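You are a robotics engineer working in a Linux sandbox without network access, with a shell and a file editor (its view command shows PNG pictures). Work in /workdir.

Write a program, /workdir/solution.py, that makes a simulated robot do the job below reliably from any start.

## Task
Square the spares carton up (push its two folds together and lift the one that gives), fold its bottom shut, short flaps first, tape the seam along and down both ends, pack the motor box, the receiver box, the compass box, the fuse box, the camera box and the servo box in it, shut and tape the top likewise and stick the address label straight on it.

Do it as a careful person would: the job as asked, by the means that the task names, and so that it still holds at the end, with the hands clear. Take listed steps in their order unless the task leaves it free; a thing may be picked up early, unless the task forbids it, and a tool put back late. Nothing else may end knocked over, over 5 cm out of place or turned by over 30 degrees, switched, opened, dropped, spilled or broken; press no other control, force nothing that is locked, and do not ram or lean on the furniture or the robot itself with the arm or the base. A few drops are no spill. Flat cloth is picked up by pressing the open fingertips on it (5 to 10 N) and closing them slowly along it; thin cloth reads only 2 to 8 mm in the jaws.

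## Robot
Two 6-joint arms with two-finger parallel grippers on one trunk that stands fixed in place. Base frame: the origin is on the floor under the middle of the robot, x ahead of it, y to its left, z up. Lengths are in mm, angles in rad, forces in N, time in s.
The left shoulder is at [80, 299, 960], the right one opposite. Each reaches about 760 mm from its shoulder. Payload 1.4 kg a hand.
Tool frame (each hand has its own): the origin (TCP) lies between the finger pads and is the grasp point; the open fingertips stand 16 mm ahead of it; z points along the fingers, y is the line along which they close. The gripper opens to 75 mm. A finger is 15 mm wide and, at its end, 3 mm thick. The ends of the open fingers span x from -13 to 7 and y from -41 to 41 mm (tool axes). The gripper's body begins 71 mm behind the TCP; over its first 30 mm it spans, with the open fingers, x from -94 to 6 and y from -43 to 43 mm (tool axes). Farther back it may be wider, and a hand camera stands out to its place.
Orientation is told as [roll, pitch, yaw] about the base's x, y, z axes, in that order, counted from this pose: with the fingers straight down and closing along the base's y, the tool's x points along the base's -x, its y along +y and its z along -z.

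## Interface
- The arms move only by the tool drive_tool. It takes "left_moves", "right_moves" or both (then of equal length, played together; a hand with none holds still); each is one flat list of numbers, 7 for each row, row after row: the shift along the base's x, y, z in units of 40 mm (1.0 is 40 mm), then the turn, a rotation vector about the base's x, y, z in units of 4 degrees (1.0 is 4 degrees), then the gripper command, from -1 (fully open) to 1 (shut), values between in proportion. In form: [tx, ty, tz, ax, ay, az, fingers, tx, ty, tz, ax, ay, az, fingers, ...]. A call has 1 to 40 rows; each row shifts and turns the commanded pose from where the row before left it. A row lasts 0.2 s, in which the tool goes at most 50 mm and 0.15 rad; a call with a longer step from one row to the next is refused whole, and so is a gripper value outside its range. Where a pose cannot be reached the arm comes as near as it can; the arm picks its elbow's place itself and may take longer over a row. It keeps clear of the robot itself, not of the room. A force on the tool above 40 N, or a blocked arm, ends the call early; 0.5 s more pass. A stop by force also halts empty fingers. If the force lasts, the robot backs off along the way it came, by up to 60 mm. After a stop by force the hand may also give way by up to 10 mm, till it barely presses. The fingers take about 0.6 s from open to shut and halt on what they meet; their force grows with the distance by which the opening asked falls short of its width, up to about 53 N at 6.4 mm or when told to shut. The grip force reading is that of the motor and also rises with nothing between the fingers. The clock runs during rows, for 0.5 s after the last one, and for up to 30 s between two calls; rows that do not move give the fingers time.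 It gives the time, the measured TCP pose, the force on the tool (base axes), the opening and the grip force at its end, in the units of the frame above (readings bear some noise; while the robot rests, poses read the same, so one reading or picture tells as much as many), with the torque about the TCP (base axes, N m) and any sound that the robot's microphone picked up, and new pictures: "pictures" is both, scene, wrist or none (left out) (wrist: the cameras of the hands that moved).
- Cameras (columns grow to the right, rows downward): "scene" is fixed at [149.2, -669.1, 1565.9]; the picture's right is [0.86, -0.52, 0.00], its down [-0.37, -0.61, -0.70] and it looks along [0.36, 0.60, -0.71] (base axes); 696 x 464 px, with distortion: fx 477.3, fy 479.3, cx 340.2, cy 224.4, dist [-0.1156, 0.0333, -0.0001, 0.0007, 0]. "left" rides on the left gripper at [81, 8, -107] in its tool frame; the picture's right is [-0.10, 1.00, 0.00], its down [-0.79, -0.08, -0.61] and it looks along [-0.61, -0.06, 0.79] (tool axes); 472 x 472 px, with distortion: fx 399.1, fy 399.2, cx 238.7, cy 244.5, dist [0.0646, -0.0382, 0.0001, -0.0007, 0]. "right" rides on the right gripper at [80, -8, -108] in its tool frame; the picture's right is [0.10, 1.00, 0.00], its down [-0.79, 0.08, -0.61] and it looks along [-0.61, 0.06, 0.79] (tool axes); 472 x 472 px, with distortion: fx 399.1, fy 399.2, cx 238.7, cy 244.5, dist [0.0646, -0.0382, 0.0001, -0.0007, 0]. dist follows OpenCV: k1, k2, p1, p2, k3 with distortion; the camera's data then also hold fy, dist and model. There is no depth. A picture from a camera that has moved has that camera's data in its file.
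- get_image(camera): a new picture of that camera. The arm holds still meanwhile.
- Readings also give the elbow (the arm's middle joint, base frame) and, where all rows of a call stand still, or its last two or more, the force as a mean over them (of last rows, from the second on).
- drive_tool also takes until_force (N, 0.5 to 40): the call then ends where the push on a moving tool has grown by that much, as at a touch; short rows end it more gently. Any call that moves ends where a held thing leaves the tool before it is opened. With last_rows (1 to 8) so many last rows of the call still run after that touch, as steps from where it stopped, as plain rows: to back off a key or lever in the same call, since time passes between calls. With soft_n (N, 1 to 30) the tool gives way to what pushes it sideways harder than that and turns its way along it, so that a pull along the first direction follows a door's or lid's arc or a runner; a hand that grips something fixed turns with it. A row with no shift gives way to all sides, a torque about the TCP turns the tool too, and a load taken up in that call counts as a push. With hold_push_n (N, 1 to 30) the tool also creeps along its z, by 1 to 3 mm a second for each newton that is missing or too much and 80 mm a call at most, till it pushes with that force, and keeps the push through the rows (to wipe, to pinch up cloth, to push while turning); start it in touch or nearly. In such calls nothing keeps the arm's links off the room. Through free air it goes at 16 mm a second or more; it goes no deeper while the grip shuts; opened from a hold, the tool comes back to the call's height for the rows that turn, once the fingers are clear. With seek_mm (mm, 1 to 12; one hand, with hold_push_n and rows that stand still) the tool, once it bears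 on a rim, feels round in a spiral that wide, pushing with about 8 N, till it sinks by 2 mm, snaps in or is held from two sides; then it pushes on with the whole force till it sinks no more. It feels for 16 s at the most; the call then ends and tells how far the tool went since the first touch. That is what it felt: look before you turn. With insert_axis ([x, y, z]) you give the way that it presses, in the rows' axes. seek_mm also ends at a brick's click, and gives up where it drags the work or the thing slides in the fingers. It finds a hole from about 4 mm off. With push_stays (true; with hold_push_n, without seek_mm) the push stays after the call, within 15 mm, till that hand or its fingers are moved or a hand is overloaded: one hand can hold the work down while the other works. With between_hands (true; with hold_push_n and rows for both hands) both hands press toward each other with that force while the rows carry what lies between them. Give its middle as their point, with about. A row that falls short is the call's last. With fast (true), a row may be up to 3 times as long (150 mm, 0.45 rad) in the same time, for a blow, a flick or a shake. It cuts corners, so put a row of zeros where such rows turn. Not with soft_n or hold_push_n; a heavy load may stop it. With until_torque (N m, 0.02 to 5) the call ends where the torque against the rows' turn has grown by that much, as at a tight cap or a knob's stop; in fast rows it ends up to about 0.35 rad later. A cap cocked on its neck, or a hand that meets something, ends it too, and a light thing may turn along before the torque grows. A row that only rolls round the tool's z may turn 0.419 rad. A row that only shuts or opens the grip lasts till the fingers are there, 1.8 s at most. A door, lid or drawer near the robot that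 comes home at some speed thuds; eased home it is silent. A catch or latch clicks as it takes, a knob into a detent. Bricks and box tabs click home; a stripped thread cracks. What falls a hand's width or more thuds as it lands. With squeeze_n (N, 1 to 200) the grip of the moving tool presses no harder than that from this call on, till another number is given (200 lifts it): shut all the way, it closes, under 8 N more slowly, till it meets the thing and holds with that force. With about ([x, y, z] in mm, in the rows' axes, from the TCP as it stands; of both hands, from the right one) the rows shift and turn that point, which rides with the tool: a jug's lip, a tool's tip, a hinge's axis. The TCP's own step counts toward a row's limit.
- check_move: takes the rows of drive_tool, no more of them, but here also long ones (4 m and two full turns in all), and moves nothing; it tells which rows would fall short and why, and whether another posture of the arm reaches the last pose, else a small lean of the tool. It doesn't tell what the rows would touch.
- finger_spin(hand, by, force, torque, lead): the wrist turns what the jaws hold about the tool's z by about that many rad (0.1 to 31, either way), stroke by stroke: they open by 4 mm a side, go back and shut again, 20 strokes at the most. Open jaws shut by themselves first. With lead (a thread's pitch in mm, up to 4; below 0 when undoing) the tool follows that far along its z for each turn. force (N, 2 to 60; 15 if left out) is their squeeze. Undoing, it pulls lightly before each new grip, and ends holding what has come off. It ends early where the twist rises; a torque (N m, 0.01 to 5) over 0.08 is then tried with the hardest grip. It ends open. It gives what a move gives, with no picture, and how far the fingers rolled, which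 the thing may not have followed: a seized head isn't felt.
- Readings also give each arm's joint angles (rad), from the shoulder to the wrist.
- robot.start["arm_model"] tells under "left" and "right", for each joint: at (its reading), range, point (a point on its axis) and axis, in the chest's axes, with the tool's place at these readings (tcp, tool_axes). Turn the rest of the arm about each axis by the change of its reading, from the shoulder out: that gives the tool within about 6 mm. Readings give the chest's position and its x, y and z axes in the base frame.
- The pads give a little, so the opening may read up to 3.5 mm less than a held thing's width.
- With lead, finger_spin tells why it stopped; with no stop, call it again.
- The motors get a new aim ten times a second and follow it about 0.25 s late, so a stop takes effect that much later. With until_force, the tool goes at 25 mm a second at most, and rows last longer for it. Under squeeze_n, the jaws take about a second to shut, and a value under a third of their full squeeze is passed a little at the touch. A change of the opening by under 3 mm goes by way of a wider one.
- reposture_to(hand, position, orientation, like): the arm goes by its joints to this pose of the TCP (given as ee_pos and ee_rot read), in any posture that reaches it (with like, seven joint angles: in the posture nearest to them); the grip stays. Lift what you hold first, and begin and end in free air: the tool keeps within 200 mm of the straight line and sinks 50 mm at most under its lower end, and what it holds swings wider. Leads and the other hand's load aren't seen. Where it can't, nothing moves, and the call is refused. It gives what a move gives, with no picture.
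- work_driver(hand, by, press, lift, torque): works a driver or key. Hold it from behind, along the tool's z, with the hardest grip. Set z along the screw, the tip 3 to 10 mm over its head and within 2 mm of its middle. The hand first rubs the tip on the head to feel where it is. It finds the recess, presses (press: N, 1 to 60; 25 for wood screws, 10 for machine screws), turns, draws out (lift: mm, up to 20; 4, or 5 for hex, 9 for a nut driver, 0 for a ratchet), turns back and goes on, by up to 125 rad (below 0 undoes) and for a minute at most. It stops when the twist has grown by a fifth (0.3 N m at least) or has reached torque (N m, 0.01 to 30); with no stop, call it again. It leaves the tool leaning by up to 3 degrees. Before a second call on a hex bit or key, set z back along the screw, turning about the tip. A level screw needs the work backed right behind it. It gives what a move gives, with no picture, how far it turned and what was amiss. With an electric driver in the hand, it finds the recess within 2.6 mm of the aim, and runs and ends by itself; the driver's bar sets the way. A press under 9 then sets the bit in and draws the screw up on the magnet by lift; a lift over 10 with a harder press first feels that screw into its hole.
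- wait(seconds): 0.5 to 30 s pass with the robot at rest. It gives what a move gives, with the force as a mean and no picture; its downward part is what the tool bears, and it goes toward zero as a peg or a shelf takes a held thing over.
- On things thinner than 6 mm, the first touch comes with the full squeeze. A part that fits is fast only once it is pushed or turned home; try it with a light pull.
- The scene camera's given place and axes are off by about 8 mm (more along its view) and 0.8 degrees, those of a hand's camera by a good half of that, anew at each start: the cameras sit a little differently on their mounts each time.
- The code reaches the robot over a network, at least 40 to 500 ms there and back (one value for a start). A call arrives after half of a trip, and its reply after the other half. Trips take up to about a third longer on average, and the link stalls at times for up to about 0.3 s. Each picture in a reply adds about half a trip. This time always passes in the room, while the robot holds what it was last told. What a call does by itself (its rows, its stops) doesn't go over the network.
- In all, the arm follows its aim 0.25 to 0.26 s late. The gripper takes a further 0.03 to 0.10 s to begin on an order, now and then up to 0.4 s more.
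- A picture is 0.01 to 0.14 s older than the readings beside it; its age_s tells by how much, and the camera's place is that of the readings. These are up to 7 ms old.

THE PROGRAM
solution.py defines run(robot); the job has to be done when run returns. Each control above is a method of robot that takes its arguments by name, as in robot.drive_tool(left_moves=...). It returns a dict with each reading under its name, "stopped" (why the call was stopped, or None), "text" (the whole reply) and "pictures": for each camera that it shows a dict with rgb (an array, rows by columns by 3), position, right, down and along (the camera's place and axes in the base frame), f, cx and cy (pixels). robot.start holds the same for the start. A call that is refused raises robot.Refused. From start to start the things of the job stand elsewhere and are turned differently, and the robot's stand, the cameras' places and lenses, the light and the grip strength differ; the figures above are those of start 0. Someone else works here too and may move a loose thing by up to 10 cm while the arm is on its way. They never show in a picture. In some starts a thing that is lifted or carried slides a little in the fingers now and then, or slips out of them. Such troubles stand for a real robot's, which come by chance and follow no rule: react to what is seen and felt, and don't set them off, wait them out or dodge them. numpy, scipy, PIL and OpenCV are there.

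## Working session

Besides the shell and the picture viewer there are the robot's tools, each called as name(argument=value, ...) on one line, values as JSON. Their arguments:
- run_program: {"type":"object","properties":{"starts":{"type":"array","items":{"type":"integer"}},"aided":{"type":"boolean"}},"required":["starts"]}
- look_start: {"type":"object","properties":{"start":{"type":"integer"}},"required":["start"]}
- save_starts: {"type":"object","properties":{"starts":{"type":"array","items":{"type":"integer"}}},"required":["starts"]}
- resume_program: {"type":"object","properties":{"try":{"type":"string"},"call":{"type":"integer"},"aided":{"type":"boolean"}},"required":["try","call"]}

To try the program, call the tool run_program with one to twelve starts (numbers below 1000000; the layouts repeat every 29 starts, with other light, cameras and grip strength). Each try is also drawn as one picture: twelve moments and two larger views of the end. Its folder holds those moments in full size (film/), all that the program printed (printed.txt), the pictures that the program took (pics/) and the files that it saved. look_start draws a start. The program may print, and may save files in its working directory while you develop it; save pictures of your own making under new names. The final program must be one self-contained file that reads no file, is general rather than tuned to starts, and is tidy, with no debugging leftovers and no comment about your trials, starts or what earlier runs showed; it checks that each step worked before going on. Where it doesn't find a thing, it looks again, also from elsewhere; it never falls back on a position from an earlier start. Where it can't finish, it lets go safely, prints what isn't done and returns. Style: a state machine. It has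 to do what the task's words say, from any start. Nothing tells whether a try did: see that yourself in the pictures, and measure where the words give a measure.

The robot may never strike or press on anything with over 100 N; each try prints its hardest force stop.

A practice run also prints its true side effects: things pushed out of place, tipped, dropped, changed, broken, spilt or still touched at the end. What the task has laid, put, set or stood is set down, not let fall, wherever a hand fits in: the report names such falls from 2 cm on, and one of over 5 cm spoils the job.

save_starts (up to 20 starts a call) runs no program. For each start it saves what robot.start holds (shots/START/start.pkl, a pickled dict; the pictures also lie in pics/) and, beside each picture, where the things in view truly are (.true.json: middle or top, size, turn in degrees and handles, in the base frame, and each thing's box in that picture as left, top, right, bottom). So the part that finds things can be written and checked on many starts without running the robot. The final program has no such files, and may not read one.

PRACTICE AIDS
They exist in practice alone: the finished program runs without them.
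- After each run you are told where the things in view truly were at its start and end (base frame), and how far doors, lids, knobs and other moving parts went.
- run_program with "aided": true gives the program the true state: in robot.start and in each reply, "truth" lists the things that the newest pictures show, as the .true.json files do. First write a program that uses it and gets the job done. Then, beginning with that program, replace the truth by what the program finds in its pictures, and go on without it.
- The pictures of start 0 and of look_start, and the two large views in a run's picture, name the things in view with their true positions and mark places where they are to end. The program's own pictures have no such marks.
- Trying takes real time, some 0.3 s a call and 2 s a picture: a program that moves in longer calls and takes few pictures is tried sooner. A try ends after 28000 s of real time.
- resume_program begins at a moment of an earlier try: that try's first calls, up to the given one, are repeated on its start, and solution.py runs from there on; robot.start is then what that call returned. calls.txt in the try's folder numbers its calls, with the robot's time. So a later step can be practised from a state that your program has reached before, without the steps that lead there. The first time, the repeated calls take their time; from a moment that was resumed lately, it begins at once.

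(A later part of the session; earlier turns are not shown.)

```bash
cd /workdir && ls && wc -l src/*.py && cat solution.py | head -40 && tail -60 runs/077_start198/log.txt
```

```text
dev
log.txt
old
pics
runs
shots
solution.py
solution_060.py
solution_062.py
solution_075.py
src
src_051
src_052
src_057
src_059
src_060
src_062
src_075
start0
v
   488 src/a_core.py
   168 src/b_things.py
   316 src/c_sight.py
   279 src/d_bench.py
   753 src/e_job.py
  2004 total
import sys; sys.path.insert(0,'/workdir/dev')
from dj import *
Dev.limit=2
class T(Dev):
    def fold_long_flaps(s):
        s.failures['fold_long_flaps',s.end]=max(1,s.failures['fold_long_flaps',s.end]); return super().fold_long_flaps()
def run(robot): go(robot,cheat=False,cls=T,stop=lambda s,st: st=='fetch_gun')
resumed /workdir/runs/075_start198/state143.npy 0.6
== fold_long_flaps #143 t=281
 see[145, 147, 148] carton[442 -24 871] D123 sh92 fl[0 0 0 0 -1 92 -2 92] d[1 1 0]+0 true sh93 fl[. . . 0 -1 103 -1 103] sup0.95/259
  #152 L[366 90 871] e[0 -1 0] F[1 0 1] w64 R[518 -134 872] e[2 2 1] F[0 0 0] w0 lb=103 rb=103 th=88 
  #153 R[515 -134 869] e[-1 1 -2] F[1 0 1] w0 lb=103 rb=103 th=88 
  #154 L[378 69 876] e[1 -5 5] F[-5 7 -1] w64 R[501 -116 870] e[-3 2 -1] F[7 -8 -2] w0 lb=95 rb=96 th=89 
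  #155 L[373 61 887] e[1 -5 4] F[-4 6 0] w64 R[508 -114 879] e[-3 2 -3] F[3 -6 0] w0 lb=95 rb=96 th=88 
  #156 L[366 50 883] e[2 -6 7] F[-5 6 0] w64 R[517 -112 874] e[-3 1 -2] F[3 -6 1] w0 lb=95 rb=96 th=88 
  #157 L[365 49 878] e[1 -6 6] F[-5 6 0] w64 R[517 -112 869] e[-3 1 -4] F[3 -5 0] w0 lb=95 rb=96 th=88 
  #158 L[351 68 876] e[2 -3 3] F[0 0 -1] w64 R[534 -130 870] e[-2 -1 -3] F[-4 1 0] w0 lb=95 rb=96 th=88 
 see[160, 162, 163] carton[445 -29 871] D135 sh92 fl[0 0 -1 0 -1 92 -2 92] d[1 0 0]-0 true sh92 fl[. 0 . 0 -1 96 -1 95] sup0.96/245
== break_crease #164 t=320
  #169 L[521 31 911] e[1 0 -3] F[3 0 1] w0 R[385 -108 984] e[0 1 2] F[0 0 2] w0 lb=95 rb=96 th=88 
  #170 L[519 33 910] e[-2 1 -4] F[-3 1 0] w0 R[386 -108 982] e[0 1 1] F[0 1 0] w0 lb=95 rb=96 th=88 
  #171 L[520 35 906] e[0 3 -7] F[-3 -1 -1] w0 R[422 -78 975] e[4 -2 -1] F[1 0 1] w0 fb=48 lb=95 rb=96 th=88 
== fold_long_flaps #172 t=345
 see[174, 176, 177] carton[424 -33 871] D145 sh92 fl[1 0 -2 -1 -1 92 48 92] d[2 -1 0]+0 true sh92 fl[. . . . -1 96 48 95] sup0.98/236
  #181 L[312 46 871] e[0 1 0] F[0 0 -1] w64 R[532 -110 868] e[-1 1 -3] F[1 0 1] w0 lb=95 rb=96 th=88 
  #182 R[534 -111 872] e[0 0 1] F[-1 1 0] w0 lb=95 rb=96 th=88 
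  #183 L[331 26 881] e[2 -8 9] F[-7 5 1] w64 R[516 -99 874] e[0 0 2] F[8 -6 0] w0 fb=48 lb=95 rb=96 th=88 
  #184 L[346 32 894] e[3 -10 11] F[-5 5 0] w64 R[519 -106 879] e[1 -2 -3] F[6 -5 -1] w0 fb=48 lb=95 rb=96 th=88 
  #185 L[365 45 885] e[3 -9 9] F[-6 5 0] w64 R[521 -114 877] e[0 -2 0] F[6 -4 0] w0 fb=48 lb=95 rb=96 th=88 
  #186 L[367 46 881] e[3 -9 9] F[-6 5 1] w64 R[522 -114 877] e[1 -2 4] F[3 -5 1] w0 fb=48 lb=95 rb=96 th=88 
  #187 L[349 66 875] e[0 -5 3] F[0 0 0] w64 R[537 -133 875] e[2 -4 2] F[-3 2 0] w0 fb=48 lb=95 rb=96 th=88 
 see[189, 191, 192] carton[448 -30 871] D134 sh92 fl[1 0 -2 0 0 92 47 92] d[1 0 0]+0 true sh92 fl[. 0 . . -1 96 48 95] sup0.91/255
== break_crease #193 t=387
  #198 L[507 50 979] e[0 0 -3] F[-4 -1 0] w0 R[368 -87 916] e[1 1 2] F[-1 1 1] w0 fb=48 lb=95 rb=96 th=88 
  #199 L[507 50 977] e[-1 0 -4] F[0 0 -1] w0 R[366 -88 913] e[0 0 -1] F[0 1 -1] w0 fb=48 lb=95 rb=96 th=88 
  #200 L[462 6 961] e[-12 -12 -16] F[-1 0 0] w0 R[371 -84 910] e[4 4 -4] F[0 1 0] w0 bb=50 fb=48 lb=95 rb=96 th=88 
  #201 L[473 17 973] e[-1 0 -4] F[-1 0 -1] w0 R[368 -88 911] e[1 0 -2] F[1 1 0] w0 bb=48 fb=48 lb=95 rb=96 th=88 
== fold_long_flaps #202 t=412
 see[204, 206, 207] carton[445 -34 871] D135 sh92 fl[0 0 0 -1 48 92 47 92] d[2 0 0]+0 true sh93 fl[. . 1 . 48 96 48 95] sup0.94/218
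  #212 R[421 -79 974] e[0 1 -1] F[1 0 0] w0 bb=48 fb=48 lb=95 rb=96 th=88 
  #213 L[434 0 922] e[-14 10 -2] F[-5 4 13] w0 R[431 -56 919] e[-11 2 -5] F[-2 0 11] w0 lb=95 rb=96 th=88 
  #214 L[436 0 922] e[-12 10 -2] F[-4 3 10] w42 lb=95 rb=96 th=88 
  #215 L[419 -12 918] e[-9 13 -5] F[-2 1 20] w42 lb=95 rb=96 th=88 
  #216 R[405 -96 959] e[-1 -2 -4] F[2 0 0] w0 lb=95 rb=96 th=88 
== end #216 t=436
```

```bash
cd /workdir && cat src/a_core.py
```

```text
"""Erects, packs, tapes and labels the spares carton with two soft arms. Lengths in mm, forces in N."""
import re
from collections import Counter
from contextlib import suppress
from dataclasses import dataclass, field, replace
from functools import cached_property
from itertools import product

import cv2
import numpy as np
from numpy import cos, sin, radians as rad
from numpy.linalg import norm
from scipy.ndimage import map_coordinates
from scipy.optimize import least_squares
from scipy.spatial.transform import Rotation

# ---------------------------------------------------------------- geometry

X, Y, Z = np.eye(3)
SIDE = {'left': 1.0, 'right': -1.0}
OTHER = {'left': 'right', 'right': 'left'}
TABLE = 740.0


class Trouble(Exception):
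    """A step did not work out."""


def vec(*values):
    return np.array(values, float)


def unit(v):
    return np.asarray(v, float) / norm(v)


def turn(rotvec):
    return Rotation.from_rotvec(rotvec).as_matrix()


def turn_of(matrix):
    return Rotation.from_matrix(matrix).as_rotvec()


def heading(degrees):
    return vec(cos(rad(degrees)), sin(rad(degrees)), 0)


def bearing(v):
    return np.degrees(np.arctan2(v[1], v[0]))


def wrap(degrees, period=360):
    return (degrees + period / 2) % period - period / 2


def swing(start, toward, degrees):
    """The direction `start` turned by so many degrees toward the perpendicular direction `toward`."""
    return start * cos(rad(degrees)) + toward * sin(rad(degrees))


def frame(z, x):
    z = unit(z)
    x = unit(x - z * (x @ z))
    return np.column_stack([x, np.cross(z, x), z])


def pointing(course, dip, roll=0.0):
    """Tool axes with the fingers along a bearing and dipped below level; without roll the camera hangs underneath."""
    z, x = (swing(heading(course), -Z, dip + more) for more in (0, 90))
    return frame(z, swing(x, np.cross(z, x), roll))


def about(axis, angles):
    """Rotation matrices about a coordinate axis, for an array of angles."""
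    i, j = (axis + 1) % 3, (axis + 2) % 3
    out = np.zeros(np.shape(angles) + (3, 3))
    out[..., axis, axis] = 1
    out[..., i, i] = out[..., j, j] = cos(angles)
    out[..., j, i] = sin(angles)
    out[..., i, j] = -sin(angles)
    return out


CUBE = np.array(list(product((-1.0, 1.0), repeat=3)))
LATTICE = np.array(list(product(np.linspace(-1, 1, 7), repeat=3)))
GLOBE = np.array([swing(heading(a), Z, e) for a in range(9, 360, 18) for e in (-89, -45, -1, 1, 45, 89)])


@dataclass
class Block:
    """A cuboid: its middle, its axes as columns, its half sizes, its colour and the radii by which it is rounded."""
    middle: np.ndarray
    axes: np.ndarray
    half: np.ndarray
    tint: str = ''
    radii: tuple = ()

    def distance(self, points):
        over = abs((points - self.middle) @ self.axes) - self.half
        return norm(np.maximum(over, 0), axis=-1) + np.minimum(over.max(-1), 0)

    def corners(self):
        local = np.sign(GLOBE) * (self.half - self.radii) + GLOBE * self.radii if self.radii else CUBE * self.half
        return self.middle + local @ self.axes.T

    def hides(self, eye, points):
        start, rays = (eye - self.middle) @ self.axes, (points - eye) @ self.axes + 1e-9
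        near, far = np.sort([(-self.half - start) / rays, (self.half - start) / rays], axis=0)
        return np.maximum(near.max(-1), 0) < np.minimum(far.min(-1), 1 - 2 / norm(rays, axis=-1))


def block(middle, size, tint='', radii=()):
    return Block(vec(*middle), np.eye(3), vec(*size) / 2, tint, radii)


# ---------------------------------------------------------------- the arms

JOINT_LOW = vec(-2.55, -1.536, 0.44, -1.536, -1.536, -2.059)
JOINT_HIGH = vec(2.55, 2.059, 3.054, 1.536, 1.536, 2.059)
STIFFNESS = vec(80, 80, 80, 10, 10, 10) * 1000
FRICTION = rad([0.2, 0.33, 0.42, 0.2, 0.3, 0.25])
STRIDE = vec(450, 450, 400, 260, 200, 150)
FLANGE = np.array([[0, 0, 1], [0, 1, 0], [-1, 0, 0.]])
TIP = vec(-3, 0, 16)
TRUNK = [block((0, 0, 832), (344, 910, 104)), *(block((60, 300 * sign, 920), (140, 130, 70)) for sign in (1, -1))]
FINGER_BALLS = [(x, y, z, r) for z, y, r, xs in [(12, 1, 4, (-9, 3)), (-4, 2, 6, (-16, -7, 1)), (-22, 4, 8, (-25, -13, -1)),
                                                 (-42, 7, 11, (-38, -21, -4)), (-63, 13, 14, (-80, -55, -31, -7))] for x in xs]


class Chain:
    """The links of an arm, given the errors of its six joint readings, of its foot's place and of its foot's tilt."""

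    def __init__(self, side, errors=np.zeros(11)):
        self.side, self.offsets = side, errors[..., :6]
        self.foot = vec(60, 300 * SIDE[side], 960) + errors[..., 6:9]
        self.stand = about(0, errors[..., 9]) @ about(1, errors[..., 10])

    def links(self, q):
        """Places and axes of the shoulder, elbow, both wrist joints and the tool, for one or many postures."""
        q = np.moveaxis(q + self.offsets, -1, 0)
        base = self.stand @ about(2, q[0])
        upper = base @ about(1, q[1])
        fore = upper @ about(1, q[2] - np.pi / 2)
        wrist = fore @ about(1, q[3])
        hand = wrist @ about(2, q[4]) @ about(0, q[5])
        axes = [upper, fore, wrist, hand, hand @ FLANGE]
        places = [self.foot + base @ vec(20, 0, 0)]
        for matrix, step in zip(axes, [(0, 0, 264), (245, 0, 60), (74, 0, 0), (166.35, 0, -44)]):
            places.append(places[-1] + matrix @ vec(*step))
        return places, axes

    def tool(self, q):
        places, axes = self.links(q)
        return places[-1], axes[-1]

    def posture(self, place, axes):
        """The joint readings for one or many tool poses, and the margin to the arm's limits (below zero: out of reach)."""
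        w = np.moveaxis((place - 166.35 * axes[..., 2] - 44 * axes[..., 0] - self.foot) @ self.stand, -1, 0)
        yaw = np.arctan2(w[1], w[0])
        m = np.moveaxis(about(2, -yaw) @ self.stand.T @ axes @ FLANGE.T, (-2, -1), (0, 1))
        pitch = (np.arctan2(-m[2, 0], m[0, 0]) + 2) % (2 * np.pi) - 2
        r, z = np.hypot(w[0], w[1]) - 20 - 74 * cos(pitch), w[2] + 74 * sin(pitch)
        upper, fore, reach = 264.0, np.hypot(245, 60), np.hypot(r, z)
        bend = np.arccos(np.clip((reach ** 2 - upper ** 2 - fore ** 2) / (2 * upper * fore), -1, 1))
        shoulder = np.arctan2(r, z) - np.arctan2(fore * sin(bend), upper + fore * cos(bend))
        elbow = bend + np.arctan2(60, 245)
        q = np.stack([yaw, shoulder, elbow, pitch - shoulder - elbow + np.pi / 2,
                      np.arcsin(np.clip(m[1, 0], -1, 1)), np.arctan2(-m[1, 2], m[1, 1])], -1) - self.offsets
        return q, np.minimum(joint_margin(q), (upper + fore - reach - 4) / 100)

    def torques(self, q, point, force):
        """What the joints must give, in one or many postures, for a force that is exerted at a point of the tool frame."""
        places, axes = self.links(q)
        spot, level = places[-1] + axes[-1] @ point, axes[0][..., 1]
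        joints = zip([self.foot, *places[:4], places[3]], [Z, level, level, level, axes[2][..., 2], axes[3][..., 0]])
        return np.stack([np.cross(shaft, spot - pivot) @ force for pivot, shaft in joints], -1)

    def balls(self, q, opening, extra=()):
        """Balls (middles, radii) that cover the arm, and what it holds, in each of the postures q."""
        hand = [(x, s * (opening / 2 + y), z, r) for x, y, z, r in FINGER_BALLS for s in (1, -1)]
        hand += [(x, y, -85, 16) for x in (-78, -44, -10) for y in (-28, 28)]
        hand += [(-44, 0, z, 31) for z in (-110, -145, -180)]
        hand += [(x, 8 * SIDE[self.side], -112, r) for x, r in [(5, 7), (25, 7), (45, 7), (65, 7), (86, 18)]]
        groups = [[(0, 0, z, r) for z, r in [(60, 50), (120, 34), (160, 34), (200, 34), (264, 52)]],
                  [(x, 0, 60, r) for x, r in [(35, 42), (95, 30), (140, 30), (185, 30), (245, 44)]],
                  [(40, 0, 45, 30), (74, 0, 65, 36)], [], hand + list(extra)]
        groups = [np.reshape(group, (-1, 4)) for group in groups]
        middles = [place[:, None] + group[:, :3] @ matrix.swapaxes(1, 2)
                   for place, matrix, group in zip(*self.links(np.atleast_2d(q)), groups)]
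        return np.concatenate(middles, 1), np.concatenate(groups)[:, 3]


def joint_margin(q):
    return np.minimum(q - JOINT_LOW, JOINT_HIGH - q).min(-1)


@dataclass
class Aim:
    """Where a tool is to be, how far it is open, the force that it is to exert at a point of its frame, and how fast it may come."""
    place: np.ndarray
    axes: np.ndarray
    opening: float = 0.0
    force: np.ndarray = field(default_factory=lambda: np.zeros(3))
    point: np.ndarray = field(default_factory=lambda: TIP)
    speed: float = np.inf

    @staticmethod
    def at(spot, axes, opening=0.0, force=(0, 0, 0), point=TIP):
        return Aim(spot - axes @ point, axes, opening, vec(*force), point)

    @staticmethod
    def touching(spot, normal, axes, press=0.0, opening=0.0):
        """The fingertips' foremost corner on a surface with the given outward normal."""
        x, y, _ = normal @ axes
        return Aim.at(spot, axes, opening, -press * normal, TIP - vec(8 * np.clip(3 * x, -1, 1), 2 * y + opening / 2 * np.clip(10 * y, -1, 1), 0))

    @property
    def spot(self):
        return self.place + self.axes @ self.point

    def shifted(self, by):
        return replace(self, place=self.place + by, force=np.zeros(3))

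    def backed(self, distance):
        return self.shifted(-distance * self.axes[:, 2])

    def opened(self, opening):
        return replace(self, opening=opening)

    def pushing(self, force):
        return replace(self, force=force)

    def gently(self):
        return replace(self, speed=25)

    def toward(self, goal, share):
        axes = turn(turn_of(goal.axes @ self.axes.T) * share) @ self.axes
        start = self.place + self.axes @ goal.point
        return Aim.at(start + (goal.spot - start) * share, axes, goal.opening,
                      self.force + (goal.force - self.force) * share, goal.point)


@dataclass
class Load:
    """What a hand holds: its weight, its centre of mass and balls that cover it, in the tool frame."""
    weight: float = 0.0
    middle: np.ndarray = field(default_factory=lambda: np.zeros(3))
    balls: tuple = ()


class Arm:
    """One arm: its readings, what it was last told, and its chain of links as drawn and as it truly is."""

    def __init__(self, side, reply):
        self.side = side
        self.chain = self.nominal = Chain(side)
        self.load = Load()
        self.read(reply)
        self.adopt_reading()

    def read(self, reply):
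        a, s = reply[self.side + '_joint angles'], -SIDE[self.side]
        self.joints = vec(s * a[0], a[1], a[3], a[4], -s * (a[5] - np.pi / 2), s * a[6])
        self.force = vec(*reply[self.side + '_ft_force'])
        self.width = reply[self.side + '_width']
        self.squeeze = reply[self.side + '_grip_force']

    def adopt_reading(self):
        """Goes on from where the arm is: after a stop the robot takes the measured pose as its command."""
        self.aim, self.wanted, self.drag = self.now(), self.joints, np.zeros(6)
        self.told = self.nominal.tool(self.motors(self.aim)[0])

    def now(self):
        return self.aim_of(self.joints, 0.0 if self.squeeze > 3 else self.width)

    def aim_of(self, q, opening):
        return Aim(*self.chain.tool(q), opening)

    def posture(self, aim):
        return self.chain.posture(aim.place, aim.axes)[0]

    def motors(self, aim):
        """The joint command with which the soft arm rests at the aim, and its margin to the limits."""
        q, margin = self.chain.posture(aim.place, aim.axes)
        loads = [(aim.point, aim.force), (self.load.middle, self.load.weight * Z)]
        command = q + sum(self.chain.torques(q, point, force) / STIFFNESS for point, force in loads if force.any())
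        return command, np.minimum(margin, joint_margin(command))

    def step(self, aim):
        """The shift and turn that take the arm on to the aim, with a lead against its joints' friction."""
        q = self.motors(aim)[0]
        self.drag = np.clip(self.drag + q - self.wanted, -FRICTION, FRICTION)
        place, axes = self.nominal.tool(np.clip(q + self.drag, JOINT_LOW + 0.005, JOINT_HIGH - 0.005))
        step = np.r_[place - self.told[0], turn_of(axes @ self.told[1].T)]
        self.told, self.wanted, self.aim = (place, axes), q, aim
        return step

    def learn_droop(self, share):
        """Takes a share of what the hand lacks of its aim, in free air, into the commands from now on."""
        aim, now = self.aim_of(self.posture(self.aim), 0), self.now()
        shift, angle = aim.place - now.place, turn_of(aim.axes @ now.axes.T)
        if norm(shift) > 10 and (self.force + self.load.weight * Z) @ unit(shift) < -6:
            raise Trouble(f'the {self.side} hand has met something')
        self.told = self.told[0] - share * shift, turn(-share * angle) @ self.told[1]

    def reached(self):
        """Where the aim's spot has truly got to."""
        return replace(self.now(), point=self.aim.point).spot

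    def margin(self, aim):
        """How far the command for an aim stays from the joints' limits and from the trunk; below zero it cannot be given."""
        q, margin = self.motors(aim)
        middles, radii = self.nominal.balls(q, aim.opening)
        room = np.min([(b.distance(middles) - radii)[:, 5:].min(1) for b in TRUNK], 0)
        return np.minimum(margin, room.reshape(np.shape(margin)) / 100)

    def room(self, aim, blocks):
        """How far the arm stays from its limits and, but for its fingers, from the table and the blocks."""
        middles, radii = self.chain.balls(self.posture(aim), aim.opening)
        gaps = np.min([middles[..., 2] - TABLE, *(b.distance(middles) for b in blocks)], 0) - radii
        return np.minimum(150 * self.margin(aim), gaps[:, radii > 10].min(1))

    def eased(self, aim, most=45, margin=0.04):
        """The aim, pitched about its spot by as little as brings it within reach."""
        axis, tried = np.cross(Z, heading(np.degrees(self.posture(aim)[0]))), []
        for degrees in sorted(range(-most, most + 1), key=abs):
            pitched = Aim.at(aim.spot, turn(axis * rad(degrees)) @ aim.axes, aim.opening, aim.force, aim.point)
            tried.append((self.margin(pitched), pitched))
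            if tried[-1][0] >= margin:
                break
        return max(tried, key=lambda pair: pair[0])[1]


class Mover:
    """Drives both arms along straight lines or along planned ways round the things on the table."""

    def __init__(self, robot):
        self.robot = robot
        self.arms = {side: Arm(side, robot.start) for side in SIDE}
        self.left, self.right = self.arms['left'], self.arms['right']
        self.random = np.random.default_rng(0)
        self.heard = []

    def obstacles(self):
        return TRUNK

    def send(self, **arguments):
        reply = self.robot.drive_tool(**arguments)
        for arm in self.arms.values():
            arm.read(reply)
        self.heard += (reply.get('heard') or '').replace(',', ' ').split()
        return reply

    def play(self, rows, **options):
        """Sends rows of aims (one dict by side for each row), forty to a call."""
        moves = {side + '_moves': [] for side in rows[0]}
        for row in rows:
            steps = {side: self.arms[side].step(aim) for side, aim in row.items()}
            parts = 1 + int(max(max(norm(step[:3]) / 49, norm(step[3:]) / 0.148) for step in steps.values()))
            for side, step in steps.items():
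                moves[side + '_moves'] += np.r_[step[:3] / 40 / parts, step[3:] / rad(4) / parts, 1 - row[side].opening / 37.5].tolist() * parts
        for first in range(0, max(map(len, moves.values())), 40 * 7):
            reply = self.send(**{key: numbers[first:first + 40 * 7] for key, numbers in moves.items()}, **options)
            shortfalls = np.array(re.findall(r'short by ([\d.]+) mm and ([\d.]+) rad', reply['text']), float).reshape(-1, 2)
            if reply['stopped'] or (shortfalls.sum(0) > (5, 0.07)).any():
                for side in SIDE if reply['stopped'] else rows[0]:
                    self.arms[side].adopt_reading()
                raise Trouble('a move ended early: ' + str(reply['stopped'] or 'out of reach'))

    def rows_for(self, side, start, goal, speed):
        """How many rows a hand needs from one aim to the next, as a real number."""
        arm = self.arms[side]
        places, axes = arm.nominal.tool([arm.motors(start.toward(goal, share))[0] for share in np.linspace(0, 1, 5)])
        shift = norm(np.diff(places, axis=0), axis=1).max()
        angle = norm(turn_of(axes[1:] @ axes[:-1].swapaxes(1, 2)), axis=1).max()
        return 4 * max(shift / (min(speed, goal.speed) * 0.2), angle / min(0.135, 0.04 + speed / 1800))

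    def move(self, speed=120, rest=0, squeeze=None, **ways):
        """Moves hands straight from aim to aim; two ways of equal length keep in step at every aim."""
        ways = {side: [self.arms[side].aim, *(way if isinstance(way, list) else [way])] for side, way in ways.items()}
        costs = {side: np.array([self.rows_for(side, a, b, speed) + 1e-3 for a, b in zip(way, way[1:])])
                 for side, way in ways.items()}
        if len({len(way) for way in ways.values()}) == 1:
            costs = dict.fromkeys(ways, np.max(list(costs.values()), 0))
        count = int(max(cost.sum() for cost in costs.values())) + 1
        rows = [{} for _ in range(count)]
        for side, way in ways.items():
            marks = np.r_[0, np.cumsum(costs[side])]
            for row, t in zip(rows, np.interp(np.arange(1, count + 1) / count, marks / marks[-1], range(len(way)))):
                i = min(int(t), len(way) - 2)
                row[side] = way[i].toward(way[i + 1], t - i)
        self.play(rows + rows[-1:] * rest, **({'squeeze_n': squeeze} if squeeze else {}))

    def fingers(self, side, opening, rest=2, squeeze=None):
        self.move(rest=rest, squeeze=squeeze, **{side: self.arms[side].aim.opened(opening)})

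    def gaps(self, side, q, opening, blocks, laden=True):
        """For each posture and each ball of an arm, its distance from the table, the blocks and the other arm; and the radii."""
        arm, other = self.arms[side], self.arms[OTHER[side]]
        middles, radii = arm.chain.balls(q, opening, arm.load.balls if laden else ())
        gap = middles[..., 2] - TABLE
        for b in blocks:
            gap = np.minimum(gap, b.distance(middles))
        (theirs,), sizes = other.chain.balls(other.posture(other.aim), other.aim.opening, other.load.balls)
        squares = (middles ** 2).sum(-1)[..., None] - 2 * middles @ theirs.T + (theirs ** 2).sum(-1)
        return (np.minimum(gap, (np.sqrt(abs(squares)) - sizes - 12).min(-1)) - radii)[:, 1:], radii[1:]

    def slack(self, side, aims, blocks, laden=False):
        """For each aim, the room that the arm keeps from its limits and from the blocks; thin parts need less of it."""
        arm = self.arms[side]
        q, margin = arm.chain.posture(np.array([aim.place for aim in aims]), np.array([aim.axes for aim in aims]))
        room, within = 150 * margin, margin > 0
        gaps, radii = self.gaps(side, q[within], aims[0].opening, blocks, laden)
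        room[within] = np.minimum(room[within], (gaps * (0.7 + 8 / radii)).min(1))
        return room

    def roomy(self, side, aim, blocks=(), most=30):
        """The aim, turned about its spot by as little as keeps the arm well within its limits and clear of the blocks."""
        arm, best = self.arms[side], np.zeros(3)
        for scale in most * 0.4 ** np.arange(3):
            turns = best + scale * LATTICE
            turns = turns[norm(turns, axis=1) <= most]
            room = arm.room(Aim.at(aim.spot, turn(rad(turns)) @ aim.axes, aim.opening, aim.force, aim.point), blocks)
            best = turns[np.argmax(np.minimum(room, 14) + 2 * np.minimum(room, 6) - norm(turns, axis=1) / 3)]
        return Aim.at(aim.spot, turn(rad(best)) @ aim.axes, aim.opening, aim.force, aim.point)

    def plan(self, side, goal, room=28):
        """A way in joint space to the goal that keeps clear of everything known: two random trees, then short cuts."""
        arm, blocks = self.arms[side], self.obstacles()
        low, high = np.maximum(JOINT_LOW + 0.1, vec(-1.4, -0.7, 0.7, -9, -9, -9)), np.minimum(JOINT_HIGH - 0.1, vec(1.4, 1.3, 9, 9, 9, 9))
        ends = np.array([arm.posture(arm.aim), arm.posture(goal)])
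        scale = np.maximum(STRIDE, 250 * (arm.load.weight > 2))
        at_ends = self.gaps(side, ends, goal.opening, blocks)[0]

        def free(a, b):
            q = np.linspace(a, b, int(norm((b - a) * scale) / 14) + 2)
            from_ends = norm((q[:, None] - ends) * scale, axis=-1)
            needed = np.minimum(room, (at_ends - 42 / room + room / 230 * from_ends[..., None]).min(1))
            return all((self.gaps(side, q[k::3], goal.opening, blocks)[0] >= needed[k::3]).all() for k in range(min(3, len(q))))

        way = list(ends) if free(*ends) else None
        trees = [[[ends[0]]], [[ends[1]]]]
        for attempt in range(500 if way is None else 0):
            centre = ends[0] + (ends[1] - ends[0]) * self.random.choice([0, 1, self.random.random()])
            spread = self.random.uniform(15, 90 + attempt)
            q = np.clip(centre + spread * (self.random.normal(size=6) - vec(0, 0.6, 0.4, 0, 0, 0)) / scale, low, high)
            reached = []
            for tree in trees:
                branch = min(tree, key=lambda path: norm((path[-1] - q) * scale))
                if free(branch[-1], q):
                    tree.append(branch + [q])
                    reached.append(branch)
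            if len(reached) == 2:
                way = reached[0] + [q] + reached[1][::-1]
                break
        if way is None and room > 7:
            return self.plan(side, goal, room // 2)
        if way is None:
            raise Trouble(f'no free way for the {side} arm')
        for _ in range(40):
            if len(way) > 2:
                i, j = sorted(self.random.choice(len(way) - 1, 2, replace=False))
                a, b = (way[k] + (way[k + 1] - way[k]) * self.random.choice([end, self.random.random()]) for k, end in [(i, 0), (j, 1)])
                if free(a, b):
                    way = way[:i + 1] + [a, b] + way[j + 1:]
                    way = way[:1] + [q for before, q in zip(way, way[1:]) if norm(q - before) > 1e-9]
        steps = [q for a, b in zip(way, way[1:]) for q in np.linspace(a, b, int(norm((b - a) * scale) / 45) + 2)[1:]]
        return [arm.aim_of(q, goal.opening) for q in steps[:-1]] + [goal]

    def travel(self, **goals):
        """Takes the hands through free air to their goals, one after the other."""
        for side, goal in goals.items():
            if self.arms[side].margin(goal) < 0:
                raise Trouble(f'a place is out of reach of the {side} arm')
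            if self.arms[side].aim.opening > goal.opening + 20:
                self.fingers(side, goal.opening, 1)
            self.move(speed=220, rest=2, **{side: self.plan(side, goal)})
            self.arms[side].learn_droop(0.6)

    def home_in(self, *sides):
        """Makes up for what hands in free air still lack of their aims."""
        for _ in range(2):
            astray = {side: self.arms[side].aim for side in sides if norm(self.arms[side].reached() - self.arms[side].aim.spot) > 1.5}
            for side in astray:
                self.arms[side].learn_droop(0.9)
            if astray:
                self.move(rest=1, **astray)
```

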